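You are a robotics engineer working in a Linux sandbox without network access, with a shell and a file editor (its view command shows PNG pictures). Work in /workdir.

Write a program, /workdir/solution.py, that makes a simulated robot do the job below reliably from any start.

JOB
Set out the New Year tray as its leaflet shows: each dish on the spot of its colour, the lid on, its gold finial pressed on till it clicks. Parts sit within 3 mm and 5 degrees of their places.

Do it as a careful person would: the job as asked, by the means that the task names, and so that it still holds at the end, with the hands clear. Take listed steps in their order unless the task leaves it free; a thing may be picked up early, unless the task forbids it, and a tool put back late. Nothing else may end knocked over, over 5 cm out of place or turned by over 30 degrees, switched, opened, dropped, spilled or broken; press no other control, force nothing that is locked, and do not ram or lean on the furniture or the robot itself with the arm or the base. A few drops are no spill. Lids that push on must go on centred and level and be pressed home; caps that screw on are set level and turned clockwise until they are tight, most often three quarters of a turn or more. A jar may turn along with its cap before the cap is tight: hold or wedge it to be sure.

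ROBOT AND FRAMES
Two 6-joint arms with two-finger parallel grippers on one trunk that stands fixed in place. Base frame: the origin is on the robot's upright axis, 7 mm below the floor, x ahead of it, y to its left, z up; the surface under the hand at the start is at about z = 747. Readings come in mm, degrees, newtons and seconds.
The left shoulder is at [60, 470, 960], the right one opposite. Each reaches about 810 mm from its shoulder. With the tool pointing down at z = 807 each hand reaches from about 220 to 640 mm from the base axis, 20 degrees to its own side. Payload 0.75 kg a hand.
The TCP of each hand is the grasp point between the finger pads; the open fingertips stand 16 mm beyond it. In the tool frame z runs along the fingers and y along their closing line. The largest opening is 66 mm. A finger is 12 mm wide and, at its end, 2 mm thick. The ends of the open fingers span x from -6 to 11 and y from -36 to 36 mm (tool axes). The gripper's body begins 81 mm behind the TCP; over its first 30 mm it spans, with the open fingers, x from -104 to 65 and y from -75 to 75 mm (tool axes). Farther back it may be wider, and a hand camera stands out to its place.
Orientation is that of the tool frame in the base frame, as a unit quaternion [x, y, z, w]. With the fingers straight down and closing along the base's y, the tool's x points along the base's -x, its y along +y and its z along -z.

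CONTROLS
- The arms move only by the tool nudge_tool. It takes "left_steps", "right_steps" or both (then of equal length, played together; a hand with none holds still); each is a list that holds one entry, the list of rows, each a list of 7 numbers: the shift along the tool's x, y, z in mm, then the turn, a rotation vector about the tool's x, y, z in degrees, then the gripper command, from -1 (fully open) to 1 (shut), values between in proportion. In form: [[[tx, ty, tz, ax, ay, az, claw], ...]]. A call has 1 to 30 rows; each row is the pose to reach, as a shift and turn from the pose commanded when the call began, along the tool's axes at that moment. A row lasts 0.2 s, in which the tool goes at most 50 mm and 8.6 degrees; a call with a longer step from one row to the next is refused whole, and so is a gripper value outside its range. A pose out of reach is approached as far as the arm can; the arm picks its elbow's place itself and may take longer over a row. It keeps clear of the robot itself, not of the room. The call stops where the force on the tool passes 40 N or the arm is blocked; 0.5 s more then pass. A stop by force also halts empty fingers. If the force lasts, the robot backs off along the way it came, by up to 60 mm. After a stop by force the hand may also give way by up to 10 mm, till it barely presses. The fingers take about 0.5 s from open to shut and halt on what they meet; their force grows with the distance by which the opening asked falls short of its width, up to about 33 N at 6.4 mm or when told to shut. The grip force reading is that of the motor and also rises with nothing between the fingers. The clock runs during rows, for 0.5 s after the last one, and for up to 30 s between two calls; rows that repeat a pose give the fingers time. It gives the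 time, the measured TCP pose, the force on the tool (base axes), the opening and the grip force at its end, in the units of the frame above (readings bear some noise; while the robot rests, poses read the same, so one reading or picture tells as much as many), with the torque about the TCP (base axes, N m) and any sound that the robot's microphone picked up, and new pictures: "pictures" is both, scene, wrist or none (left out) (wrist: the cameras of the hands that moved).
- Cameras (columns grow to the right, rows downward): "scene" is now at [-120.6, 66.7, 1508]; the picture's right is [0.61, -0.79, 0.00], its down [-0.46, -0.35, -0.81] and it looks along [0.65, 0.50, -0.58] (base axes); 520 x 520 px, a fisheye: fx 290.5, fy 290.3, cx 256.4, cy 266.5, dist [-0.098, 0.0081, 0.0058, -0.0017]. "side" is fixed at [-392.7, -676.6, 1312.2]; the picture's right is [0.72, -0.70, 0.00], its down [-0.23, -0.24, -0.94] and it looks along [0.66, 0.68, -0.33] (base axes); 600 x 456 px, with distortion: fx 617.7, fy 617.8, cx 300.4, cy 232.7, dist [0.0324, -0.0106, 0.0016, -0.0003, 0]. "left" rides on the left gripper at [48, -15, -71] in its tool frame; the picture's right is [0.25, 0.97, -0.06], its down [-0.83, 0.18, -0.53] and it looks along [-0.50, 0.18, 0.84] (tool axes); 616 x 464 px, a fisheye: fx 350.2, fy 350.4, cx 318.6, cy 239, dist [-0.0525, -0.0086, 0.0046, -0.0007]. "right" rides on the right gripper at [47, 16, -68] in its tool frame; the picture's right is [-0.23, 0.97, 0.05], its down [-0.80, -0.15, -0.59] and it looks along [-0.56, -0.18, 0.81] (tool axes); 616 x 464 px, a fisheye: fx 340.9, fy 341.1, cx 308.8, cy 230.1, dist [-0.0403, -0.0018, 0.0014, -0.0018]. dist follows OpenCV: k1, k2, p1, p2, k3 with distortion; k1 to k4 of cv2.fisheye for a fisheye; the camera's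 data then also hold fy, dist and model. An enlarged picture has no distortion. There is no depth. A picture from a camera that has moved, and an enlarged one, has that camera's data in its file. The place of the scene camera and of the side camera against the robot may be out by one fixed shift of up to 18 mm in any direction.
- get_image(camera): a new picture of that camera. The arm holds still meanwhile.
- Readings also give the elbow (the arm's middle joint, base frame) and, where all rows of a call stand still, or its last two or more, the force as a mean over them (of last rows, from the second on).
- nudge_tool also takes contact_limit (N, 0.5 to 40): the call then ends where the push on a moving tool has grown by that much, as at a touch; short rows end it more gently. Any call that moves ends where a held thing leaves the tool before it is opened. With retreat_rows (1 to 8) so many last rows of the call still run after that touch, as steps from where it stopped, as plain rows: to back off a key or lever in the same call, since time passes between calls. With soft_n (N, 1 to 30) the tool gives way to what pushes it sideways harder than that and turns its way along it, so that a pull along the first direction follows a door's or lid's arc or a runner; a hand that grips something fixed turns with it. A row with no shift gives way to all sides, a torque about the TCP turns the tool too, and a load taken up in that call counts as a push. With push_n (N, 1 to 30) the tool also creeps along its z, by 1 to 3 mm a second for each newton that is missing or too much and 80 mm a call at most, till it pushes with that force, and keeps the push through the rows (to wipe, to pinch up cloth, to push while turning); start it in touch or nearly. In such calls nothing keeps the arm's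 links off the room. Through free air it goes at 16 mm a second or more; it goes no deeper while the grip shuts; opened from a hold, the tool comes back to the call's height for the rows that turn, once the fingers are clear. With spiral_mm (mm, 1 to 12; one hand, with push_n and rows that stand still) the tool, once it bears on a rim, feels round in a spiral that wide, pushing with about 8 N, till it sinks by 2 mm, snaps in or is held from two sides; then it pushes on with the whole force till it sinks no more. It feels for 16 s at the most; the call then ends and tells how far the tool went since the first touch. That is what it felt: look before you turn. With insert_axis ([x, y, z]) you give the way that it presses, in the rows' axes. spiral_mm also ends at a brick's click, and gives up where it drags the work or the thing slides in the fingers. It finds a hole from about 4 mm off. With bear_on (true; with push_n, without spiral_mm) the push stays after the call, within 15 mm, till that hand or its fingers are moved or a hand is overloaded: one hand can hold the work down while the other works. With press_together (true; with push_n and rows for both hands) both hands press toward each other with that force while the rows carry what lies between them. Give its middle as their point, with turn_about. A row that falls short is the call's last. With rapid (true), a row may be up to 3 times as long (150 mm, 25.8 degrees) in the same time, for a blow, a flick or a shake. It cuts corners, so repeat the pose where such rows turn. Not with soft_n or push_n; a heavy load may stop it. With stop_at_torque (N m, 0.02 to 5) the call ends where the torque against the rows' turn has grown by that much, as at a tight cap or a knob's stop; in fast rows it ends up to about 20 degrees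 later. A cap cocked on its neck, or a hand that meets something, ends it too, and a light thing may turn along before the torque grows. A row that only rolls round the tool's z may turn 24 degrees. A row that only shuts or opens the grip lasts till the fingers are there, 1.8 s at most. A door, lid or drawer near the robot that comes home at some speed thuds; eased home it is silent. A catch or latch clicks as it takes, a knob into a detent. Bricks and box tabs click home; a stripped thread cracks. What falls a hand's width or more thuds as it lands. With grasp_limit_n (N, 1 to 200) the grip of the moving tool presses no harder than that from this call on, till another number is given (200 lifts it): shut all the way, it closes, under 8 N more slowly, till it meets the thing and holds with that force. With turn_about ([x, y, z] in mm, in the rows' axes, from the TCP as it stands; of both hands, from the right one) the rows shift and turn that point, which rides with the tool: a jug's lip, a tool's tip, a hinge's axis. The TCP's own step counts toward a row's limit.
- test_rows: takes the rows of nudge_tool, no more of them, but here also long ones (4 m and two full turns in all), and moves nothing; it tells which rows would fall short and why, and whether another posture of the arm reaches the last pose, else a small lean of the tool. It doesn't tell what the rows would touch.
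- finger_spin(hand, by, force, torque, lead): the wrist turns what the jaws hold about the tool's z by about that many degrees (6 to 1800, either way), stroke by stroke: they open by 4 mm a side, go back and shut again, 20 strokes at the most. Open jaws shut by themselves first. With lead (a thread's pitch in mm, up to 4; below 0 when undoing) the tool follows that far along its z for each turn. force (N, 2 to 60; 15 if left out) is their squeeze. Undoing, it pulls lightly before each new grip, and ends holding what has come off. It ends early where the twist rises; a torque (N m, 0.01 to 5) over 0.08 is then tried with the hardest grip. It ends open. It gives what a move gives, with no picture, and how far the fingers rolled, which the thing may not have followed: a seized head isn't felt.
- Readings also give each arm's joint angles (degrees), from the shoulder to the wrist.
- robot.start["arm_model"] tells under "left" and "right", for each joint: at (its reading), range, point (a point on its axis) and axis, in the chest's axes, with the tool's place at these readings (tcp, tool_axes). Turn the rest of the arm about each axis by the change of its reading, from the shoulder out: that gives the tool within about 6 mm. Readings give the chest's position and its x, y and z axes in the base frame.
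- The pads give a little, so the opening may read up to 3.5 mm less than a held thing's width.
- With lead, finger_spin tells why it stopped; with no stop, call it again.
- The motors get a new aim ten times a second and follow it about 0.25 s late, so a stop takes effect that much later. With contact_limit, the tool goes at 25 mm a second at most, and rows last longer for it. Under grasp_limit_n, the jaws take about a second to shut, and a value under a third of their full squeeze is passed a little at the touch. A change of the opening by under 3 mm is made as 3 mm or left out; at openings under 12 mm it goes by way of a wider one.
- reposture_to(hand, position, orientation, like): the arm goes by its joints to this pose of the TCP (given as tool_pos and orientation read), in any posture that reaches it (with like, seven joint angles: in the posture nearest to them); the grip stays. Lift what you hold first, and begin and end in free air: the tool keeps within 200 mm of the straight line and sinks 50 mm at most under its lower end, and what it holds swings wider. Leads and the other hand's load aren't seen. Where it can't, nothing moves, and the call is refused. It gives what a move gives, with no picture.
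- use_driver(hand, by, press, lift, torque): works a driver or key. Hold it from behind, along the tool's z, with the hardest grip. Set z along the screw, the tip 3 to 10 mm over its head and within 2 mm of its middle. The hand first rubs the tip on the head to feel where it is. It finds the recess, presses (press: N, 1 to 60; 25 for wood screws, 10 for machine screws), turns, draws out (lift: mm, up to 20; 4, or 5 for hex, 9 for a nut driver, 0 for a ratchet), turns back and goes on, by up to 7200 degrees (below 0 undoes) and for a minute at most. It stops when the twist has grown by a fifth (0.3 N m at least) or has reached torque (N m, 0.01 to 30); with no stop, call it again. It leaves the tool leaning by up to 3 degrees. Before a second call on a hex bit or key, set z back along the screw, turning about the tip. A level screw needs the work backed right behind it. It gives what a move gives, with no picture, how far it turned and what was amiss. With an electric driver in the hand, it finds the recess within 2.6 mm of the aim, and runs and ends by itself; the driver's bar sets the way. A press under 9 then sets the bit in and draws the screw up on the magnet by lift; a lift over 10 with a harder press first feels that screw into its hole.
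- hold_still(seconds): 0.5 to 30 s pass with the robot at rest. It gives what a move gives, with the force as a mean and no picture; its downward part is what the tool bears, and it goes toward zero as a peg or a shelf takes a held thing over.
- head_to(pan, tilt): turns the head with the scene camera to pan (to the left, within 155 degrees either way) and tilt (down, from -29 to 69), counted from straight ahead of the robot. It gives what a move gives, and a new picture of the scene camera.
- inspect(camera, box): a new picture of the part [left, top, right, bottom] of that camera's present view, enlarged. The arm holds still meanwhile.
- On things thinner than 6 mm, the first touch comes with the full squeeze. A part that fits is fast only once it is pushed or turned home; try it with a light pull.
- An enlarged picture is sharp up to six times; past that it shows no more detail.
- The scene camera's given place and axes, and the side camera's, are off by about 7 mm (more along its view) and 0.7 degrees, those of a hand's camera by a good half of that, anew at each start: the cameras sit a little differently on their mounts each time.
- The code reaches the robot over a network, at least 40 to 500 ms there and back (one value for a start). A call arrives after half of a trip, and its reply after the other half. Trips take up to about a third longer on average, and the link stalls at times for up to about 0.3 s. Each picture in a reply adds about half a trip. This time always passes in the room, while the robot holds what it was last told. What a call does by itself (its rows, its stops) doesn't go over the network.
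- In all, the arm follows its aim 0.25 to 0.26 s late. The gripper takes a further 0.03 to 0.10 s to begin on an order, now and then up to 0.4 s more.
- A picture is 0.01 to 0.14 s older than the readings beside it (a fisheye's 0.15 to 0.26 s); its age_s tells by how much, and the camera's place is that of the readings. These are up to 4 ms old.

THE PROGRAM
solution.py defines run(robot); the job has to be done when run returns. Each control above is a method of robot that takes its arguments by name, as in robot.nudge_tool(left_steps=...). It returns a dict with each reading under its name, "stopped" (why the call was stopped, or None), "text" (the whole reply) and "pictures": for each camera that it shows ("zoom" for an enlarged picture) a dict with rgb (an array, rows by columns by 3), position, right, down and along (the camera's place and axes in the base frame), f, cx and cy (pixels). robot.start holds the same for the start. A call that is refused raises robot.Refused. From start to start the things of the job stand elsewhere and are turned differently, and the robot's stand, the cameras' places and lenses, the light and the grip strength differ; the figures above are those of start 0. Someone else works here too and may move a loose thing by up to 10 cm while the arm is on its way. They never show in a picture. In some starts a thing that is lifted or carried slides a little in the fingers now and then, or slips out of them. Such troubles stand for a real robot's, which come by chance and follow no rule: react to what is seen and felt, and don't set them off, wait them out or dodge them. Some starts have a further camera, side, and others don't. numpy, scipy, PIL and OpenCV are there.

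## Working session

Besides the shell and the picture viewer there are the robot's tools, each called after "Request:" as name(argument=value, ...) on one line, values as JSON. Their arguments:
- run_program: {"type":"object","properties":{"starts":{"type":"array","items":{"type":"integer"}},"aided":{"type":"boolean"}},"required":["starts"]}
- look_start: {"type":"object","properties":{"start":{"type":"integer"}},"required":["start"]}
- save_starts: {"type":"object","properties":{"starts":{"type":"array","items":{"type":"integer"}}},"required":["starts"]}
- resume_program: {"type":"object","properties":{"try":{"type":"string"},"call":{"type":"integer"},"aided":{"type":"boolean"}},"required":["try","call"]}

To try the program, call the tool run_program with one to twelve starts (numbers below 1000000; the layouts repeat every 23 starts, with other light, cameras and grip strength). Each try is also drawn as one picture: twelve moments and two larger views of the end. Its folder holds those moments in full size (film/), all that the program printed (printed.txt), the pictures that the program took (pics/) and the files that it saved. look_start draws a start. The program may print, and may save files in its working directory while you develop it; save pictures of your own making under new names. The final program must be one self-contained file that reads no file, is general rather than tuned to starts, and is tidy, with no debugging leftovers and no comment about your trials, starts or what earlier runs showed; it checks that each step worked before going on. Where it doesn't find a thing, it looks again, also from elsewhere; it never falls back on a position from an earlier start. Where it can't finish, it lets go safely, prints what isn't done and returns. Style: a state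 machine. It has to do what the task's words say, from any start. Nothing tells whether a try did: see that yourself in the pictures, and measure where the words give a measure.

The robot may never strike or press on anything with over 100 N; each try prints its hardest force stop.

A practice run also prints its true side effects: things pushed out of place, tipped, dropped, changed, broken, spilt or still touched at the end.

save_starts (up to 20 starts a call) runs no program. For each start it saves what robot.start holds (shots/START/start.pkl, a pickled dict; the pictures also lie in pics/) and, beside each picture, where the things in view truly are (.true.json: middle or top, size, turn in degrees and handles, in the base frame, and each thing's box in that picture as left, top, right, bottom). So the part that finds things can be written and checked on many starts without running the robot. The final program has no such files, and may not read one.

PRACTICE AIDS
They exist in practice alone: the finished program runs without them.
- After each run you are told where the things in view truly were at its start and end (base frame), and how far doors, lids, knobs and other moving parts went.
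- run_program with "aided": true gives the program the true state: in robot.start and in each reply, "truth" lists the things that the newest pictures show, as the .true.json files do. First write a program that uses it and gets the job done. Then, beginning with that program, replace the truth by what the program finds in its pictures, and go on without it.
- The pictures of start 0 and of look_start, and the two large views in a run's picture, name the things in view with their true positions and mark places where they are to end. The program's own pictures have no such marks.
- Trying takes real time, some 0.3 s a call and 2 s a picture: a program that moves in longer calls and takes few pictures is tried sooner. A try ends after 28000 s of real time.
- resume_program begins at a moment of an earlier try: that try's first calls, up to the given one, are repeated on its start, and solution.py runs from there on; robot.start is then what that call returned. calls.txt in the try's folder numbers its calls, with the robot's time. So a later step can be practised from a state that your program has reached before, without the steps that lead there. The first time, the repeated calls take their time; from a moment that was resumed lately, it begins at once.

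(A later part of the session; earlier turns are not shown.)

```bash
cd /workdir && cat src/c_vision.py
```

```text
# ---------------------------------------------------------------- vision

DIRECTIONS = 12
BLUR, FAINTEST_EDGE = 0.5, 6.0
UNSEEN_CREDIT = 0.25
SEARCH_YAWS = {"dish": (0, 360, 10.0), "tray": (0, 45, 5.0), "leaflet": (-24, 25, 1.5), "board": (-24, 25, 0.8)}

# match is the share of the visible outline that lies on edges of the picture.
Fit = namedtuple("Fit", "frame information match points")


def camera_of(picture):
    axes = np.transpose([picture["right"], picture["down"], picture["along"]])
    return pose(picture["position"], Rotation.from_matrix(axes).as_matrix())


def pixels_of(picture, points):
    """Where points, given in the camera's axes, appear in its picture."""
    x, y, z = np.moveaxis(points, -1, 0)
    zoom = 1 / np.maximum(z, 1e-6)
    if picture.get("model") == "fisheye":
        radius = np.hypot(x, y) + 1e-9
        angle = np.arctan2(radius, z)
        zoom = angle * np.polyval([*picture["dist"][::-1], 1], angle ** 2) / radius
    return np.stack([picture["cx"] + picture["f"] * zoom * x,
                     picture["cy"] + picture.get("fy", picture["f"]) * zoom * y], -1)


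def sampled(image, pixels, method=cv2.INTER_LINEAR):
    return cv2.remap(image, np.float32(pixels), None, method, borderMode=cv2.BORDER_REPLICATE)


def blended(pictures, slopes):
    """The colours that the pictures show in these directions, and whether they show them at all."""
    total = weights = 0
    for picture in pictures:
        source = pixels_of(picture, np.dstack([slopes, np.ones(slopes.shape[:2])]))
        border = np.minimum(source, np.array(picture["rgb"].shape[1::-1]) - 1 - source).min(-1)
        weight = np.float32(np.clip(border, 1e-4, 40))[..., None]
        total = total + weight * sampled(np.float32(picture["rgb"]), source, cv2.INTER_CUBIC)
        weights = weights + weight
    return total / weights, np.uint8(weights[..., 0] > 3)


def gradient_products(rgb):
    """The squares and the product of a picture's gradients across and down, summed over its colours."""
    xx = xy = yy = 0
    for channel in range(3):
        smooth = cv2.GaussianBlur(rgb[..., channel], (0, 0), BLUR)
        dx, dy = (cv2.Scharr(smooth, -1, *order, scale=1 / 32) for order in ((1, 0), (0, 1)))
        xx, xy, yy = xx + dx * dx, xy + dx * dy, yy + dy * dy
    return xx, xy, yy


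def edge_points(rgb, usable):
    """The pixels on a picture's longer edges, the exact places of the edges there, and the angles of their normals."""
    xx, xy, yy = gradient_products(rgb)
    strength = np.sqrt((xx + yy + np.hypot(xx - yy, 2 * xy)) / 2)
    lit = (usable > 0) & (strength > 0.05)
    row, column = np.nonzero(lit & (strength > max(FAINTEST_EDGE, 2.2 * np.median(strength[lit]))))
    angles = np.arctan2(*(cv2.GaussianBlur(m, (0, 0), 1.0)[row, column] for m in (2 * xy, xx - yy))) / 2
    pixels, normals, top = np.c_[column, row], np.c_[np.cos(angles), np.sin(angles)], strength[row, column]
    ahead, behind = (map_coordinates(strength, (pixels + way * normals).T[::-1], order=1) for way in (1, -1))
    crest = (top > ahead) & (top >= behind)
    chains = np.zeros_like(usable)
    chains[row[crest], column[crest]] = 1
    chains = cv2.connectedComponents(chains)[1][row, column]
    crest &= np.bincount(chains)[chains] >= 7
    places = pixels + normals * ((ahead - behind) / np.maximum(2 * (2 * top - ahead - behind), 1e-6))[:, None]
    return pixels[crest], places[crest], angles[crest]


class View:
    """Pictures from one place, joined into a picture without distortion, and its edges."""

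    def __init__(self, pictures, camera, focal, low, high):
        """low and high bound the view, as slopes to the right and down."""
        self.camera, self.focal, self.centre = camera, focal, -focal * np.asarray(low)
        self.size = np.int32(focal * np.subtract(high, low))
        columns = np.arange(self.size[0])
        strips = [blended(pictures, (np.stack(np.meshgrid(columns, rows), -1) - self.centre) / focal)
                  for rows in np.array_split(np.arange(self.size[1]), 16)]
        self.rgb, self.open = map(np.concatenate, zip(*strips))
        self.open[[0, -1]] = self.open[:, [0, -1]] = 0

    def pixels(self, points):
        points = moved(inv(self.camera), points)
        return self.centre + self.focal * points[..., :2] / np.maximum(points[..., 2:], 3)

    def blank(self, corners):
        """Leave out what a convex body covers."""
        outline = cv2.convexHull(np.int32(self.pixels(corners)))
        cv2.fillConvexPoly(self.open, outline, 0)
        cv2.polylines(self.open, [outline], True, 0, 7)

    def strike(self, part):
        """Leave out the edges that a part accounts for."""
        if part.kind == "leaflet":
            self.blank(part.outer(moved(PAGE, PAGE_CORNERS)))
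        elif part.kind in ("tray", "lid"):
            outline = self.outline([part])
            ends = [self.pixels(moved(part.frame, outline[:, :3] + way * outline[:, 3:])) for way in (-3, 3)]
            cv2.polylines(self.open, list(np.int32(np.stack(ends, 1) + 0.5)), False, 0, 3)
        else:
            self.blank(part.hull())

    def without(self, parts):
        """A copy of the view, with the edges left out that these parts account for."""
        rest = copy(self)
        rest.open = self.open.copy()
        for part in parts:
            rest.strike(part)
        return rest

    def drift(self, part, frame):
        """How far another pose of a part lies from its own, across the line of sight."""
        pixels = self.pixels(part.at(squared_up(part, frame)).hull()) - self.pixels(part.hull())
        return norm(pixels, axis=1).max() * norm(part.middle - self.camera[:3, 3]) / self.focal

    def shows(self, points):
        column, row = np.clip(np.int32(self.pixels(points)), 0, self.size - 1).T
        return self.open[row, column] > 0

    def colours(self, points):
        return sampled(self.rgb, self.pixels(points)[None])[0]

    @cached_property
    def edges(self):
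        """Edge points, and for each direction and pixel the number of the nearest one."""
        pixels, places, angles = edge_points(self.rgb, self.open)
        nearest = np.full((DIRECTIONS,) + self.open.shape, len(places), np.min_scalar_type(len(places)))
        for k in range(DIRECTIONS):
            chosen = np.flatnonzero(np.cos(2 * (angles - k * np.pi / DIRECTIONS)) > np.cos(np.radians(34)))
            if len(chosen):
                blank = np.ones_like(self.open)
                blank[pixels[chosen, 1], pixels[chosen, 0]] = 0
                labels = cv2.distanceTransformWithLabels(blank, cv2.DIST_L2, 3, labelType=cv2.DIST_LABEL_PIXEL)[1]
                nearest[k] = chosen[labels - 1]
        return np.float32(np.r_[places, [[-1e4, -1e4]]].T), nearest

    def compare(self, frames, outline):
        """Lay an outline over the picture in many poses, given in the camera's axes."""
        (columns, rows), nearest = self.edges
        frames, outline = np.float32(frames), np.float32(outline)
        levers, tangents = (np.moveaxis(frames[:, :3, :3] @ outline[:, k:k + 3].T, 1, 0) for k in (0, 3))
        points = levers + frames[:, :3, 3].T[..., None]
        depth = np.maximum(points[2], 3)
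        x, y = points[:2] / depth
        nx, ny = y * tangents[2] - tangents[1], tangents[0] - x * tangents[2]
        nx, ny = np.array([nx, ny]) / (np.sqrt(nx * nx + ny * ny) + 1e-9)
        u, v = float(self.centre[0]) + self.focal * x, float(self.centre[1]) + self.focal * y
        column, row = (np.int32(np.clip(w + 0.5, 0, size - 1)) for w, size in zip((u, v), self.size.tolist()))
        edge = nearest[np.int32(np.arctan2(ny, nx) * (DIRECTIONS / np.pi) + DIRECTIONS + 0.5) % DIRECTIONS, row, column]
        du, dv = columns[edge] - u, rows[edge] - v
        miss = du * nx + dv * ny
        square = miss ** 2 + np.maximum(abs(du * ny - dv * nx) - 1.5, 0) ** 2
        return self.open[row, column] > 0, square, miss, levers, (nx, ny, -nx * x - ny * y), self.focal / depth

    def credits(self, frames, outline, width):
        """How well each point of the outline lies on an edge in each pose, and whether it is seen."""
        seen, square, *_ = self.compare(frames, outline)
        return np.where(seen, np.exp(-0.5 * np.minimum(square / width ** 2, 30)), UNSEEN_CREDIT), seen

    def scores(self, frames, outline, width):
        batches = np.array_split(frames, len(frames) * len(outline) // 50000 + 1)
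        return np.concatenate([self.credits(batch, outline, width)[0].mean(1) for batch in batches])

    def pull(self, anchors, offsets, precision, outline, widths):
        """Draw poses toward the nearest edges, against a spring that holds them to their anchors."""
        for width in widths:
            seen, square, miss, levers, slope, zoom = self.compare(nudged(anchors, offsets), outline)
            slope = np.array(slope) * zoom
            jacobian = np.moveaxis(np.r_[slope, np.radians(np.cross(levers, slope, axis=0))], 0, 1)
            weights = seen / (1 + square / (2 * width) ** 2) ** 2 * (60 / len(outline) / width ** 2)
            weighted = np.float64(jacobian * weights[:, None])
            information = weighted @ np.float64(jacobian).transpose(0, 2, 1)
            offsets = offsets + solve(information + precision,
                                      weighted @ np.float64(miss)[..., None] - precision @ offsets[..., None])[..., 0]
        return offsets, information

    def outline(self, parts, others=(), frame=None):
        """The visible edges of parts, in the frame of the first, if that were at the given pose."""
        if frame is not None:
            parts = [part.at(frame @ inv(parts[0].frame) @ part.frame) for part in parts]
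        eye = self.camera[:3, 3]
        edges = np.vstack([part.edges(eye) for part in parts])
        for part in [*parts, *others]:
            edges = edges[~part.hides(edges[:, :3], eye)]
        return np.c_[moved(inv(parts[0].frame), edges[:, :3]), edges[:, 3:] @ parts[0].frame[:3, :3]]

    def even_outline(self, part, others=()):
        """The outline with only one of the points that fall together in the picture."""
        outline = self.outline([part], others)
        cells = self.pixels(moved(part.frame, outline[:, :3])) // 2.5
        return outline[np.sort(np.unique(cells @ [1, 10000], return_index=True)[1])]

    def fit(self, parts, doubt, others=(), tries=120):
        """Find the pose of the first part, with the rest riding on it, near where it is believed to be."""
        axes = np.kron(np.eye(2), self.camera[:3, :3])
        anchor, doubt = inv(self.camera) @ parts[0].frame, axes.T @ doubt @ axes
        precision, zoom = inv(doubt), self.focal / max(norm(anchor[:3, 3]), 60)

        def best(offsets, outline, width, count):
            strain = np.einsum("ki,ij,kj->k", offsets, precision, offsets)
            return offsets[np.argsort(0.001 * strain - self.scores(nudged(anchor, offsets), outline, width))[:count]]

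        def in_sight(offset):
            frame = self.camera @ nudged(anchor, offset)
            outline = self.outline(parts, others, frame)
            return outline[self.shows(moved(frame, outline[:, :3]))]

        outline = in_sight(np.zeros(6)) if tries <= 120 else self.outline(parts, others)
        if len(outline) < 12:
            return Fit(parts[0].frame, np.zeros((6, 6)), 0.0, 0)
        coarse = max(2.0, 1.5 * zoom)
        offsets = scatter(doubt, 12 * tries) * np.linspace(0, 2, 12 * tries)[:, None]
        offsets = best(offsets, thinned(outline, 60), 1.5 * coarse, tries)
        offsets = np.vstack([self.pull(anchor, batch, precision, thinned(outline, 110), np.geomspace(coarse, 1.2, 8))[0]
                             for batch in np.array_split(offsets, tries // 1000 + 1)])
        offsets = best(offsets, thinned(outline, 250), 1.2, 6)
        outline = in_sight(offsets[0])
        if len(outline) < 12:
            return Fit(parts[0].frame, np.zeros((6, 6)), 0.0, 0)
        shake = scatter(inv(precision + inv(spread(1.5, 2.5, 1.5, 1.5))), 24)
        offsets = self.pull(anchor, np.r_[offsets, offsets[0] + shake], precision, thinned(outline, 250), (2, 1.5, 1.2, 1, 0.8))[0]
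        fine = max(1.0, 0.7 * zoom)
        offsets, information = self.pull(anchor, best(offsets, outline, 0.9 * fine, 1), precision, outline,
                                         fine * np.array([0.8, 0.7, 0.6]))
        credits, seen = self.credits(nudged(anchor, offsets), outline, fine)
        return Fit(self.camera @ nudged(anchor, offsets[0]), axes @ information[0] @ axes.T,
                   credits[seen].sum() / max(seen.sum(), 20), seen.sum())

    def refit(self, parts, doubts, others, enough):
        """Fit within ever wider doubts till the match is enough. A pose farther off has to fit clearly better."""
        best = None
        for doubt in doubts:
            fit = self.fit(parts, doubt, others, int(np.clip(4 * np.trace(doubt), 60, 4000)))
            if best is None or fit.match > best.match + 0.12:
                best = fit
            if best.match > enough:
                break
        return best

    def search(self, part, places, count, lean=0.0):
        """Rough poses of a part that stands at about one of the places, the likeliest first."""
        places = places[self.shows(places + part.height * UP)]
        if not len(places):
            return []
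        eye, zoom = self.camera[:3, 3], self.focal / norm(places.mean(0) - self.camera[:3, 3])
        if part.kind in SEARCH_YAWS:
            stances = (upright(places, yaw) for yaw in np.arange(*SEARCH_YAWS[part.kind]))
            outline = part.shape.creases * np.repeat([part.scale, 1], 3)
            outline = outline[outline[:, 2] > (0.99 * part.height if part.kind == "dish" else 0)]
        else:
            stances = [upright(places, heading((places - eye).T))]
            outline = self.outline([part.at(stances[0][norm(places - places.mean(0), axis=1).argmin()])])
        chance, frames, scores = np.random.default_rng(0), np.zeros((0, 4, 4)), []
        for batch in stances:
            batch = inv(self.camera) @ batch @ pose(rotation=turn(lean * bearing(chance.uniform(0, 360, len(batch)))))
            frames, scores = np.r_[frames, batch], np.r_[scores, self.scores(batch, thinned(outline, 14), 2.5 * zoom)]
            kept = np.argsort(-scores)[:20000]
            frames, scores = frames[kept], scores[kept]
        frames = frames[np.argsort(-self.scores(frames, thinned(outline, 50), 2.5 * zoom))[:1500]]
        frames = self.drawn(frames, thinned(outline, 50), spread(4, lean / 2, lean / 2, 6), zoom)
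        return likeliest(self.camera @ frames, self.scores(frames, thinned(outline, 150), max(zoom, 1)), count)

    def search_fallen(self, part, middles):
        """Rough poses of a part that lies, however it is turned, with its middle at about one of these points."""
        middles = middles[self.shows(middles)]
        if not len(middles):
            return []
        chance, zoom, rough = np.random.default_rng(0), self.focal / norm(middles.mean(0) - self.camera[:3, 3]), []
        for lean in np.interp(np.linspace(0, 1, 3000 if part.kind == "dish" else 400), (0, 0.1, 0.6, 1), (0, 12, 45, 100)):
            rotation = turn(lean * bearing(chance.uniform(0, 360))) @ turn(chance.uniform(0, 360) * UP)
            stance = pose(chance.uniform(-3, 3, 3) - part.height / 2 * rotation[:, 2], rotation)
            outline = self.even_outline(part.at(pose(middles.mean(0)) @ stance))
            frames = inv(self.camera) @ pose(middles) @ stance
            frames = frames[np.argsort(-self.scores(frames, thinned(outline, 16), 2.5 * zoom))[:60]]
            scores = self.scores(frames, thinned(outline, 60), 2.5 * zoom)
            rough.append((scores.max(), frames[[scores.argmax()]], thinned(outline, 80)))
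        rough.sort(key=lambda entry: -entry[0])
        return [self.camera @ self.drawn(frame, outline, spread(8, 10, 7, 7), zoom)[0] for _, frame, outline in rough[:500]]

    def evidence(self, part, others=()):
        """How much speaks for a part's pose, from 0 to 1, whichever way it is turned."""
        outline, frame = self.even_outline(part, others), inv(self.camera) @ part.frame
        return self.credits(frame[None], outline, max(self.focal / norm(frame[:3, 3]), 1))[0].sum() / (len(outline) + 10)

    def drawn(self, frames, outline, doubt, zoom):
        """Rough poses, given in the camera's axes, drawn onto the nearest edges."""
        axes = np.kron(np.eye(2), self.camera[:3, :3])
        widths = zoom * np.array([2.5, 2, 1.5, 1.2, 1])
        return nudged(frames, self.pull(frames, np.zeros((len(frames), 6)), inv(axes.T @ doubt @ axes), outline, widths)[0])


def likeliest(frames, scores, count):
    """The poses with the best scores, no two of them in the same place."""
    frames, found = np.array(frames)[np.argsort(scores)[::-1]], []
    while len(frames) and len(found) < count:
        found.append(frames[0])
        frames = frames[apart(frames, frames[0]) > 12]
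    return found


def joined(pictures, camera):
    """One view made of enlarged pictures."""
    slopes = np.vstack([(np.array([[0, 0], p["rgb"].shape[1::-1]]) - [p["cx"], p["cy"]]) / p["f"] for p in pictures])
    return View(pictures, camera, 1100.0, slopes.min(0), slopes.max(0))


def squared_up(part, frame):
    """A round part shows no turn about its axis, so it keeps the one that it had."""
    if part.kind in ("tray", "dish"):
        return frame
    return frame @ upright([0, 0, 0], yaw_of(inv(frame) @ part.frame))


def thinned(rows, count):
    return rows[np.linspace(0, len(rows) - 1, min(count, len(rows))).astype(int)]


def scatter(doubt, count):
    """Random nudges with this covariance."""
    variances, axes = np.linalg.eigh(doubt)
    return np.random.default_rng(0).normal(size=(count, 6)) * np.sqrt(abs(variances)) @ axes.T
```

```bash
cd /workdir && cat src/f_eyes.py src/z_rec.py tools/cuponly.py; ls tools exp | head -150 | tr '\n' ' '
```

```text
# ---------------------------------------------------------------- cameras

DOWN = turn([0, 180, 0])


class Head:
    """The head camera. Its place is corrected once the hand has measured the tray."""

    AIMS = ((10, 50), (28, 42), (-6, 58))

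    def __init__(self, robot):
        self.robot, self.aim, self.picture, self.correction = robot, None, None, np.eye(4)

    def turn_to(self, aim):
        if aim != self.aim:
            self.aim, self.picture = aim, self.robot.head_to(pan=aim[0], tilt=aim[1])["pictures"]["scene"]

    def view(self, *regions):
        """Enlarged pictures of regions, each given by points, as one view."""
        camera, pictures = self.correction @ camera_of(self.picture), []
        for points in regions:
            pixels = pixels_of(self.picture, moved(inv(camera), points))
            pixels = np.clip(pixels, 0, np.subtract(self.picture["rgb"].shape[1::-1], 1))
            box = [*map(int, pixels.min(0)), *map(int, pixels.max(0))]
            pictures.append(self.robot.inspect(camera="scene", box=box)["pictures"]["zoom"])
        return joined(pictures, camera)

    def overview(self):
        (near, far), (right, left) = WORK_ZONE
        middle, breaks = (near + far) / 2, np.linspace(right, left, 4)
        return self.view(*[grid(ahead, (low - 15, high + 15), [TABLE_HEIGHT + 13])
                           for ahead in ((near, middle + 20), (middle - 20, far)) for low, high in zip(breaks, breaks[1:])])


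class Hand(Arm):
    """An arm with its camera, whose mounting is measured against the fingertips that it sees."""

    def __init__(self, robot, side):
        super().__init__(robot, side)
        picture = robot.start["pictures"][side]
        self.bracket = inv(self.reading) @ camera_of(picture)
        axes = leverage(self.bracket, np.eye(4)) @ np.kron(np.eye(2), self.bracket[:3, :3])
        fingers = Part("fingers", np.eye(4), 1.0, shape=finger_shape(self.gap))
        fit = hand_view(picture, self.bracket).fit([fingers], axes @ spread(2.5, 4.5, 0.25, 0.25) @ axes.T, tries=200)
        self.mount = inv(fit.frame) @ self.bracket if fit.match > 0.7 else self.bracket

    def look(self):
        picture = self.robot.get_image(camera=self.side)["pictures"][self.side]
        self.reading = camera_of(picture) @ inv(self.bracket)
        view = hand_view(picture, self.mount)
        for piece in finger_pieces(self.gap):
            view.blank(piece)
        view.camera = self.tool @ self.mount
        return view

    def overlook(self, spot, floor):
        """A look from high above a spot on the table, or as near to it as is easy to reach."""
        offset = (spot - self.linkage.shoulder) * [1, 1, 0]
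        self.opening = FULL_OPENING
        self.travel(upright(spot, heading(offset)) @ pose([min(470 - norm(offset), 0), 0, 190], DOWN), floor)
        return self.look()

    def sight(self, view, group, others, slacks=()):
        """Find a group of parts, and share what is amiss out between their pose and the tool's.

        slacks are further doubts to be tried if the group is not where it was.
        """
        part, joints, tool = group[0], self.joints, self.tool
        lever = leverage(tool, part.frame)
        own = lever @ self.deviation.doubt(joints) @ lever.T
        reach = own + part.doubt + spread(1.5, 1.5, 0.5, 1)
        least = 0.48 if part.kind == "tray" else 0.6
        fit = view.refit(group, [reach + slack for slack in (0, *slacks)], others, least + 0.1)
        if fit.match < least or fit.points < 25 or colour_of(view, part.at(fit.frame), others) not in (part.colour, "unseen"):
            return False
        surprise, noise = difference(squared_up(part, fit.frame), part.frame), noise_of(fit)
        doubt = part.doubt
        if surprise @ solve(own + doubt + noise, surprise) > 30:
            displaced = surprise * ([1, 1, 0, 0, 0, 1] if part.kind == "tray" else 1)
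            doubt = doubt + np.diag(4 * displaced ** 2)
        gain, back = doubt @ inv(own + doubt + noise), inv(lever)
        self.deviation.learn(joints, self.deviation.at(joints) - back @ surprise, back @ (doubt + noise) @ back.T)
        shift(group, nudged(part.frame, gain @ surprise))
        part.doubt = doubt - gain @ doubt + spread(0.3, 0, 0, 0.15)
        view.camera = self.tool @ self.mount
        return True

    def grip_on(self, view, part, grip, others):
        """The tool's pose in the frame of the part that it holds, as the camera sees it."""
        tool = self.tool
        part = part.at(tool @ inv(grip))
        axes = leverage(tool @ pose(FINGERTIP - 5 * UP), part.frame) @ np.kron(np.eye(2), tool[:3, :3])
        play, *slides = (axes @ np.diag(np.square(sizes)) @ axes.T for sizes in (
            [0.8, 0.3, 0.7, 0.7, 1.2, 1.2], [3, 0.8, 3, 2, 5, 3], [6, 1, 5, 4, 14, 5]))
        fit = view.refit([part], [play, *slides], others, 0.78)
        if fit.match < 0.45:
            raise Setback(f"the {part} is not to be seen in the fingers")
        surprise, noise = difference(squared_up(part, fit.frame), part.frame), noise_of(fit)
        play = play * max(1, surprise @ solve(play + noise, surprise) / 4)
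        return inv(nudged(part.frame, play @ solve(play + noise, surprise))) @ tool

    def gauge(self, tray):
        """Look at the tray from near and far, which tells its true size and how the arm deviates."""
        offset = (tray.frame[:3, 3] - self.linkage.shoulder) * [1, 1, 0]
        stage, distance = upright(tray.frame[:3, 3], heading(offset)), norm(offset)
        looks = []
        for back, side, height, yaw in ((max(90, distance - 470), 0, 220, 0), (max(10, distance - 560), 0, 100, 0),
                                        (70, 70, 150, -60), (70, -70, 150, 60)):
            self.travel(stage @ upright([-back, side, height], yaw) @ pose(rotation=DOWN), tray.frame[2, 3] + 100)
            view = self.look()
            lever = leverage(self.tool, tray.frame)
            fit = view.fit([tray], spread(12, 8, 1, 2) + lever @ spread(5, 5, 3, 3) @ lever.T, tries=800)
            if fit.match > 0.55:
                looks.append((self.reading, self.joints, inv(fit.frame) @ view.camera))
        if len(looks) < 2:
            raise Setback("the hand camera does not find the tray")

        def errors(x, y, z, yaw, percent):
            """How the arm deviated at each look, if the tray stood there and were so much larger."""
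            cameras = [upright([x, y, z], yaw) @ pose(seen[:3, 3] * (1 + percent / 100), seen[:3, :3]) for *_, seen in looks]
            return np.concatenate([difference(camera @ inv(self.mount), look[0]) for camera, look in zip(cameras, looks)])

        noise, guess = spread(0.4, 0.6, 0.2, 0.1), np.r_[tray.frame[:3, 3], yaw_of(tray.frame), 0]
        slopes = np.transpose([errors(*guess + step) - errors(*guess) for step in np.eye(5)])
        weighted = slopes.T @ inv(self.deviation.covariance([(joints, self.deviation.causes(joints), None, noise)
                                                             for _, joints, _ in looks]))
        found = guess - solve(weighted @ slopes + np.diag(np.array([15, 15, 8, 1, 2]) ** -2.0), weighted @ errors(*guess))
        for (_, joints, _), error in zip(looks, errors(*found).reshape(-1, 6)):
            self.deviation.learn(joints, error, noise)
        return Part("tray", upright(found[:3], found[3]), tray.scale * (1 + found[4] / 100), doubt=spread(0.5, 0, 0, 0.3))


def hand_view(picture, camera):
    return View([picture], camera, 330.0, (-1.25, -0.85), (1.25, 0.8))


def noise_of(fit):
    return 10 * inv(fit.information + 0.01 * np.eye(6))


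# ======== dev recorder
import pickle as _pk, os as _os
np.set_printoptions(precision=2, suppress=True, linewidth=200)
_print = print; _tf = open('trace.txt', 'w')
def print(*a):
    _print(*a, file=_tf, flush=True)
    if str(a[0]).startswith(('Error', 'Not done')): _print(*a)
class _Rec:
    def __init__(s, robot):
        s._r = robot; s.start = robot.start; s.Refused = robot.Refused; s.n = 0; s.truth = robot.start.get('truth')
        s._f = open('log.pkl', 'wb'); s._put(('start', {}, robot.start))
    def _put(s, item): _pk.dump(item, s._f); s._f.flush()
    def mark(s, tag, **kw): s._put(('mark', dict(tag=tag, **kw), None))
    def __getattr__(s, name):
        fn = getattr(s._r, name)
        def call(**kw):
            s.n += 1
            try: r = fn(**kw)
            except s.Refused as e:
                s._put((name, kw, str(e))); print('REFUSED', name, e); raise
            s._put((name, kw, r))
            if r.get('truth'): s.truth = r['truth']
            for line in r['text'].split('\n'):
                if name not in ('inspect', 'get_image') and not line.startswith(('time_s', 'left_', 'right_', 'chest', 'head pan', 'left joints', 'right joints', 'stops so far')): print('   [%d %s] %s' % (s.n, name, line[:260]))
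            return r
        return call
_run = run
def run(robot):
    global REC
    REC = _Rec(robot)
    try: _run(REC)
    except Exception:
        import traceback; print('Error', traceback.format_exc()[-700:])

def _wrap(cls, name, after=None, before=None):
    fn = getattr(cls, name)
    def call(self, *a, **k):
        pre = before(self, *a, **k) if before else None
        r = fn(self, *a, **k)
        if after: after(self, r, pre, *a, **k)
        return r
    call.__name__ = name; setattr(cls, name, call)
_F = [None]; _f1 = lambda v: ' '.join('%.1f' % x for x in v)
def _fitlog(s, r, pre, parts, doubt, others=(), tries=120):
    _F[0] = r
    if s.focal < 500 and parts[0].kind != 'fingers':
        d = lambda P: [(p.kind, p.frame, p.scale, p.colour) for p in P]
        REC.mark('fit', camera=s.camera, parts=d(parts), others=d(others), doubt=doubt, tries=tries, fit=tuple(r), n=REC.n)
_wrap(View, 'fit', _fitlog)
_wrap(View, 'refit', lambda s, r, pre, parts, doubts, others, enough: r is _F[0] or _fitlog(s, r, pre, parts, doubts[0], others))
_wrap(Hand, 'look', lambda s, r, pre: REC.mark('look', mount=s.mount, gap=s.gap, side=s.side, reading=s.reading, tool=s.tool, n=REC.n))
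_wrap(Hand, 'sight', lambda s, r, pre, view, group, *a: print('     #%d sight %s %s m%.2f n%d sur [%s] moved [%s]' % (REC.n, group[0], 'ok' if r else 'FAIL', _F[0].match, _F[0].points, _f1(difference(squared_up(group[0].at(pre), _F[0].frame), pre)), _f1(difference(group[0].frame, pre)))), lambda s, view, group, *a: group[0].frame)
_wrap(Hand, 'grip_on', lambda s, r, pre, view, part, grip, others: print('     #%d held m%.2f n%d change [%s] gap %.1f' % (REC.n, _F[0].match, _F[0].points, _f1(difference(inv(r) @ grip @ pose(FINGERTIP), pose(FINGERTIP))), s.gap)))
_wrap(Arm, 'settle', lambda s, r, pre, tool, *a: print('     #%d settle %d calls left %.1f [%s]' % (REC.n, REC.n - pre, r, _f1(difference(s.tool, tool)))), lambda s, *a: REC.n)
_wrap(Arm, 'follow', lambda s, r, pre, path, free=True: REC.mark('follow', side=s.side, before=pre, goal=path[-1], rows=len(path), joints=s.joints, command=s.linkage.joints(s.command), lags=s.lags.copy(), free=free, n=REC.n), lambda s, *a, **k: (s.joints, s.linkage.joints(s.command)))
_wrap(Arm, 'bear_down', lambda s, r, pre, n: print('     #%d bear F [%s] at [%s] %s' % (REC.n, _f1(s.force), _f1(s.reading[:3, 3]), s.reply.get('heard'))))
_wrap(Job, 'watch', lambda s, r, pre: print('     #%d OFF [%s]' % (REC.n, _f1(difference(s.part.frame, s.goal)))))
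_wrap(Job, 'release', lambda s, r, pre: print('  => %s %s [%s] m%.2f' % (s.part, 'PLACED' if s.placing else 'parked', _f1(difference(inv(s.goal) @ s.part.frame, np.eye(4))), _F[0].match)))
_wrap(Job, 'choose', lambda s, r, pre: r.__name__ == 'approach' and print('  MOVE %s by %s from [%s] to [%s] placing %s lean %.0f site [%s]' % (s.part, s.hand.side, _f1(s.part.frame[:3, 3]), _f1(s.goal[:3, 3]), s.placing, 180 - tilt_of(s.grip), _f1(moved(s.grip, FINGERTIP)))))
_wrap(Table, 'discover', lambda s, r, pre, v: print('     discover: was missing', dict(pre) if len(pre) < 5 else 'all', 'now', dict(s.missing()), [(str(p), _f1(p.frame[:3, 3]), round(tilt_of(p.frame))) for p in s.parts[11 - sum(pre.values()):]] if len(pre) < 5 else s.scale), lambda s, v: s.missing())
_wrap(Table, 'find_fallen', lambda s, r, pre, v, lost: print('     trace', lost, '->', [(_f1(p.middle), round(tilt_of(p.frame)), round(float(v.evidence(p, s.besides(p))), 2)) for p in s.parts[pre:]]), lambda s, v, lost: len(s.parts))
_wrap(Table, 'lose', lambda s, r, pre, p: print('     lost', p, _f1(p.middle)))
for _n in 'prepare survey search choose approach grasp lift carry lower press release recover verify regrip span_cup tip_over take_bearings finish'.split():
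    _wrap(Job, _n, None, lambda s, _n=_n: (REC.mark('state', name=_n, n=REC.n, part=str(s.part)), print('  #%d %s' % (REC.n, _n))))
_wrap(Head, 'overview', lambda s, r, pre: REC.mark('overview', camera=r.camera, n=REC.n))
def _snap(s):
    t = s.table; d = lambda p: p and (p.kind, p.frame, p.scale, p.colour, p.doubt)
    REC.mark('world', n=REC.n, tray=d(t.tray), board=d(t.board), leaflet=d(t.leaflet), parts=[d(p) for p in t.parts], spots=t.spots, order=t.order, level=t.level,
             hands=[{k: v for k, v in vars(h.deviation).items() if k != 'linkage'} for h in s.hands], whim=s.setbacks)
_wrap(Job, 'choose', None, _snap)

_ch = Job.choose
def choose(self):
    if self.table.open_steps()[0][0] != 'cup':
        r = self.robot.get_image(camera='scene')
        _print([(t['centre'], t['tilt']) for t in r['truth'] if t['name'] in ('candy cup', 'new year tray')])
        return None
    return _ch(self)
Job.choose = choose
def _peek(s, r, pre, *a, **k):
    if s.reading[2, 3] < 830:
        T = REC._r.get_image(camera=s.side)['truth']
        print('     #%d TRUE F [%s] gap %.1f' % (REC.n, _f1(s.force), s.gap), [(_f1(t['centre']), t['tilt'], t['yaw']) for t in T if t['name'] in ('candy cup', 'new year tray')])
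_wrap(Arm, 'play', _peek)
exp: base.py collect.py collect2.py dish.py drops ends038.txt final2.py fing.py m1.png m2.png phys.py phys2.py phys3.py probe.py runup.py runup2.py src_026 src_029 src_final1 src_final2 src_final3 stair.py tray.py wrist.py  tools: audit.py big.py cuponly.py dev.py ed.py ends.py ev.sh evheld.py fl.py geo.py inject.py inject2.py inject3.py jl.py kin.py logs.py mkdrops.py mkheld.py mont.py plot.py replay.py seg.sh show.py show2.py sum.sh tr.py truth.py 
```

```bash
cd /workdir && cat src/b_shapes.py
```

```text
# ---------------------------------------------------------------- shapes

# Proportions of the set, for a tray 216 mm across. Its true scale is measured at each start.
TRAY_RADIUS, TRAY_FLOOR, DIVIDER_TOP, RIM_TOP = 108.0, 8.0, 15.6, 22.0
SPOT_CIRCLE, SPOT_RADIUS, SLOT_CIRCLE = 68.0, 13.1, 66.35
DISH_CORNERS = np.array([[-32.15, -11.4, 0], [25.5, -35.3, 0], [30.4, -18, 0], [32.15, 0, 0],
                         [30.4, 18, 0], [25.5, 35.3, 0], [-32.15, 11.4, 0]])
DISH_HEIGHT, WALL, CUP_RADIUS, CUP_WALL = 34.0, 2.1, 28.75, 2.4
LID_TOP, FLANGE_TOP, STUD_TOP = 42.0, 44.3, 57.0
FINIAL_PROFILE = np.array([[12, 0], [12, 13], [15, 17], [15, 23.5], [13.6, 25.6], [10, 27.6], [5, 28.7], [0, 29]])
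PAGE = pose(rotation=turn([0, 30, 0]))
PAGE_CORNERS = np.array([[0, 210, 0], [0, -210, 0], [0, -210, 297], [0, 210, 297]])
PAGE_COLUMNS, PAGE_ROWS = np.linspace(201, -201, 6), (267, 137, 7)
BOARD_CORNERS, BOARD_THICKNESS = np.array([[-170, -380, 0], [170, -380, 0], [170, 380, 0], [-170, 380, 0.0]]), 12.0
FINGERTIP = np.array([4.0, 0.0, 16.0])

# Edges are rows of a point and the edge's direction there. A block is a convex body that hides
# what lies behind its opaque faces; a column is an upright prism that the hand has to avoid.
Block = namedtuple("Block", "planes opaque")
Column = namedtuple("Column", "sides top")


def line_edges(start, end, spacing=2.5):
    start, end = np.asarray(start, float), np.asarray(end, float)
    count = max(int(norm(end - start) / spacing), 2)
    shares = (np.arange(count)[:, None] + 0.8) / (count + 0.6)
    return np.c_[start + shares * (end - start), np.tile(unit(end - start), (count, 1))]


def loop_edges(corners, spacing=2.5):
    return np.vstack([line_edges(a, b, spacing) for a, b in zip(corners, np.roll(corners, -1, 0))])


def circle_edges(radius, height, spacing=2.5, centre=(0, 0, 0)):
    angles = np.linspace(0, 360, int(2 * np.pi * radius / spacing), endpoint=False)
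    return np.c_[radius * bearing(angles) + height * UP + centre, bearing(angles + 90)]


def circle(radius):
    return radius * bearing(np.arange(0, 360, 10.0))


def wall_normals(corners):
    return unit(np.cross(np.roll(corners, -1, 0) - corners, UP))


def inset(corners, depth):
    after = wall_normals(corners)
    before = np.roll(after, 1, 0)
    return corners - depth * (after + before) / (1 + (after * before).sum(1, keepdims=True))


def side_planes(corners):
    normals = wall_normals(corners)
    return np.c_[normals, -(normals * corners).sum(1)]


def tube(corners, low, high, floor=False, roof=False):
    planes = np.r_[side_planes(corners), [[0, 0, -1, low], [0, 0, 1, -high]]]
    return Block(planes, np.r_[np.ones(len(corners), bool), floor, roof])


def hidden(block, points, eye):
    """Which points the block hides from the eye; all are given in the block's frame."""
    starts = points @ block.planes[:, :3].T + block.planes[:, 3]
    slopes = (eye - points) @ block.planes[:, :3].T + 1e-9
    crossings = -starts / slopes
    entries, exits = np.where(slopes < 0, crossings, -np.inf), np.where(slopes > 0, crossings, np.inf)
    first, last = entries.max(1), exits.min(1)
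    return (first < last) & (first < 1) & (
        (first > 0) & block.opaque[entries.argmax(1)] | (last > 0) & block.opaque[exits.argmin(1)])


@dataclass
class Shape:
    """What a kind of part looks like and the room that it takes up."""

    creases: list
    blocks: list = field(default_factory=list)
    columns: list = field(default_factory=list)
    footprint: np.ndarray = None
    profile: np.ndarray = None

    def __post_init__(self):
        self.creases = np.vstack(self.creases)
        self.height = max([column.top for column in self.columns], default=0)

    def edges(self, eye):
        """The creases and, for a round part, its silhouette as seen from the eye."""
        if self.profile is None:
            return self.creases
        rim = np.vstack([radius * bearing(np.arange(0, 360, 7.5)) + height * UP for radius, height in self.profile])
        along = unit(rim.mean(0) - eye)
        across = unit(np.cross(along, [0.6, 0.8, 0] if abs(along[2]) > 0.9 else UP))
        flat = (rim - eye) @ np.c_[across, np.cross(along, across)] / ((rim - eye) @ along)[:, None]
        corners = rim[ConvexHull(flat).vertices]
        starts, ends = corners, np.roll(corners, -1, 0)
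        short = norm(ends - starts, axis=1) < 5
        straight = ~short & (abs(norm(starts[:, :2], axis=1) - norm(ends[:, :2], axis=1)) < 0.1)
        arcs = np.c_[(starts + ends) / 2, unit(ends - starts)][short & (starts[:, 2] > 0)]
        return np.vstack([self.creases, arcs] + [line_edges(*pair) for pair in zip(starts[straight], ends[straight])])


def dish_shape():
    top = DISH_HEIGHT * UP
    creases = [loop_edges(DISH_CORNERS + top, 2), loop_edges(inset(DISH_CORNERS, WALL) + top, 2),
               loop_edges(DISH_CORNERS, 3)] + [line_edges(c, c + top, 3) for c in DISH_CORNERS[[0, 1, 5, 6]]]
    return Shape(creases, [tube(inset(DISH_CORNERS, 0.1), 0.8, DISH_HEIGHT - 0.1, floor=True)],
                 [Column(side_planes(DISH_CORNERS), DISH_HEIGHT)], DISH_CORNERS)


def cup_shape():
    creases = [circle_edges(CUP_RADIUS, DISH_HEIGHT), circle_edges(CUP_RADIUS - CUP_WALL, DISH_HEIGHT),
               circle_edges(CUP_RADIUS, 0)]
    return Shape(creases, [tube(circle(CUP_RADIUS - 0.1), 0.8, DISH_HEIGHT - 0.1, floor=True)],
                 [Column(side_planes(circle(CUP_RADIUS)), DISH_HEIGHT)], circle(CUP_RADIUS),
                 np.array([[CUP_RADIUS, 0], [CUP_RADIUS, DISH_HEIGHT]]))


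def tray_shape():
    creases = [circle_edges(30, DIVIDER_TOP, 4), circle_edges(32, DIVIDER_TOP, 4), circle_edges(99.8, RIM_TOP, 8),
               circle_edges(102.7, RIM_TOP, 8), circle_edges(TRAY_RADIUS, TRAY_FLOOR, 8), circle_edges(TRAY_RADIUS, 0, 8)]
    for angle in np.arange(0, 360, 45.0):
        creases.append(circle_edges(SPOT_RADIUS, TRAY_FLOOR, 3, SPOT_CIRCLE * bearing(angle)))
        divider = upright(15 * UP, angle + 22.5)
        creases += [line_edges(*moved(divider, [[33, side, 0], [98, side, 0]]), 5) for side in (-1, 1)]
    return Shape(creases, [tube(circle(101.3), 0, RIM_TOP - 0.1), tube(circle(TRAY_RADIUS - 0.2), -1, TRAY_FLOOR - 0.1, roof=True)],
                 [Column(side_planes(circle(103)), RIM_TOP), Column(side_planes(circle(TRAY_RADIUS)), TRAY_FLOOR)],
                 circle(TRAY_RADIUS))


def lid_shape():
    creases = [circle_edges(TRAY_RADIUS, LID_TOP, 5), circle_edges(96, LID_TOP, 5), circle_edges(TRAY_RADIUS, 0, 8),
               circle_edges(18, FLANGE_TOP, 2)]
    blocks = [tube(circle(TRAY_RADIUS - 0.2), 0, LID_TOP - 0.1), tube(circle(96.5), LID_TOP - 12, LID_TOP - 0.1),
              tube(circle(17.8), LID_TOP, FLANGE_TOP - 0.1, roof=True), tube(circle(6), LID_TOP, STUD_TOP, roof=True)]
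    return Shape(creases, blocks, [Column(side_planes(circle(TRAY_RADIUS)), FLANGE_TOP),
                                   Column(side_planes(circle(6)), STUD_TOP)], circle(TRAY_RADIUS))


def finial_shape():
    height = FINIAL_PROFILE[-1, 1]
    return Shape([circle_edges(12, 0)], [tube(circle(11.9), 0, 17, roof=True), tube(circle(14.5), 17, 24, True, True)],
                 [Column(side_planes(circle(15)), height)], circle(15), FINIAL_PROFILE)


def leaflet_shape():
    lines = [([0, y, PAGE_ROWS[0]], [0, y, PAGE_ROWS[-1]]) for y in PAGE_COLUMNS]
    lines += [([0, PAGE_COLUMNS[0], z], [0, PAGE_COLUMNS[-1], z]) for z in PAGE_ROWS]
    corners = moved(PAGE, PAGE_CORNERS)
    sides = np.array([[*-PAGE[:3, 0], 0], [0, 1, 0, -210], [0, -1, 0, -210]])
    return Shape([loop_edges(corners, 8)] + [line_edges(*moved(PAGE, line), 25) for line in lines],
                 columns=[Column(sides, corners[:, 2].max())])


def board_shape():
    return Shape([loop_edges(BOARD_CORNERS + height * UP, 8) for height in (0, BOARD_THICKNESS)],
                 [tube(inset(BOARD_CORNERS, 0.1), -1, BOARD_THICKNESS - 0.1, roof=True)],
                 [Column(side_planes(BOARD_CORNERS), BOARD_THICKNESS)])


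SHAPES = {"tray": tray_shape(), "cup": cup_shape(), "dish": dish_shape(), "lid": lid_shape(),
          "finial": finial_shape(), "leaflet": leaflet_shape(), "board": board_shape()}


def finger_pieces(gap):
    """Corners of the convex pieces of both fingers, in the tool frame."""
    blade = [[-1, 0, 16], [9, 0, 16], [-1, 2, 16], [9, 2, 16], [14.3, 2, -10], [14.3, 13.1, -10],
             [-10.5, 2, -10], [-10.5, 13.1, -10]]
    shank = blade[4:] + [[x, y, -35] for x in (-19, 20) for y in (4, 26)]
    knuckle = [[x, y, z] for x in (-28, 28) for y, z in ((5, -47), (5, -80), (27, -47), (27, -80))]
    return [(np.array(piece) + [0, gap / 2, 0]) * [1, side, 1] for piece in (blade, shank, shank[4:] + knuckle)
            for side in (-1, 1)]


def hand_points(gap):
    """Points on the outside of the fingers and of the gripper's body, in the tool frame."""
    tip, root = np.array([[-1, 2, 16], [4, 2, 16], [9, 2, 16]]), np.array([[-10.5, 13.1, -10], [2, 13.1, -10], [14.3, 13.1, -10]])
    finger = np.vstack([tip + share * (root - tip) for share in (0, 0.08, 0.16, 0.24, 0.32, 0.42, 0.6, 0.8, 1, 1.4, 2)])
    finger = np.r_[finger, tip - [0, 2, 0]] + [0, gap / 2, 0]
    body = np.r_[grid([-25, 25], [40, 75], [-75]), grid([60], [0, 35], [-68]), grid([-104, -60], [0, 35], [-92])]
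    return np.vstack([np.r_[finger, body] * [1, side, 1] for side in (-1, 1)])


def finger_shape(gap):
    """The outline of the fingertips, against which a hand camera's place is checked."""
    ends = np.array([[[9.01, 2.05, 16.07], [14.29, 13.12, -10]], [[9.01, 0.07, 16.07], [-0.87, 0.07, 16.07]],
                     [[-0.87, 0.07, 16.07], [-18.81, 4.9, -35]]]) + [0, gap / 2, 0]
    return Shape([line_edges(*pair, 2) for side in (-1, 1) for pair in ends * [1, side, 1]])


def name_of(kind, colour):
    return f"{colour} {kind}".strip()


@dataclass(eq=False)
class Part:
    """A thing of the job, and where it is believed to be."""

    kind: str
    frame: np.ndarray
    scale: float
    colour: str = ""
    doubt: np.ndarray = field(default_factory=lambda: spread(2, 0.3, 0, 1.5))
    shape: Shape = None

    def __post_init__(self):
        self.shape = self.shape or SHAPES[self.kind]

    def __str__(self):
        return name_of(self.kind, self.colour)

    @property
    def height(self):
        return self.scale * self.shape.height

    @property
    def radius(self):
        return self.scale * norm(self.shape.footprint, axis=1).max()

    @property
    def middle(self):
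        return moved(self.frame, self.height / 2 * UP)

    def at(self, frame):
        return replace(self, frame=frame)

    def outer(self, points):
        return moved(self.frame, self.scale * np.asarray(points, float))

    def inner(self, points):
        return moved(inv(self.frame), points) / self.scale

    def edges(self, eye):
        edges = self.shape.edges(self.inner(eye))
        return np.c_[self.outer(edges[:, :3]), edges[:, 3:] @ self.frame[:3, :3].T]

    def hides(self, points, eye):
        points, eye = self.inner(points), self.inner(eye)
        result = np.zeros(len(points), bool)
        for block in self.shape.blocks:
            result |= hidden(block, points, eye)
        return result

    def hull(self):
        """Points round the foot and the top."""
        foot = loop_edges(self.shape.footprint, 8)[:, :3]
        foot = np.r_[foot, self.shape.footprint] if self.kind == "dish" else self.shape.footprint
        return self.outer(np.r_[foot, foot + self.shape.columns[0].top * UP, [self.shape.height * UP]])

    def gone_from(self, frame):
        """How far any point of the part is from where it would be in the other pose."""
        return norm(self.hull() - self.at(frame).hull(), axis=1).max()

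    def beside(self, points):
        """Level distance of points from the part; below zero over it."""
        sides = self.shape.columns[0].sides
        return self.scale * (self.inner(points) @ sides[:, :3].T + sides[:, 3]).max(-1)

    def clearance(self, points):
        """Distance of points from the part; below zero inside it."""
        points = self.inner(points)
        return self.scale * np.min([np.maximum((points @ column.sides[:, :3].T + column.sides[:, 3]).max(-1),
                                               points[..., 2] - column.top) for column in self.shape.columns], 0)
```

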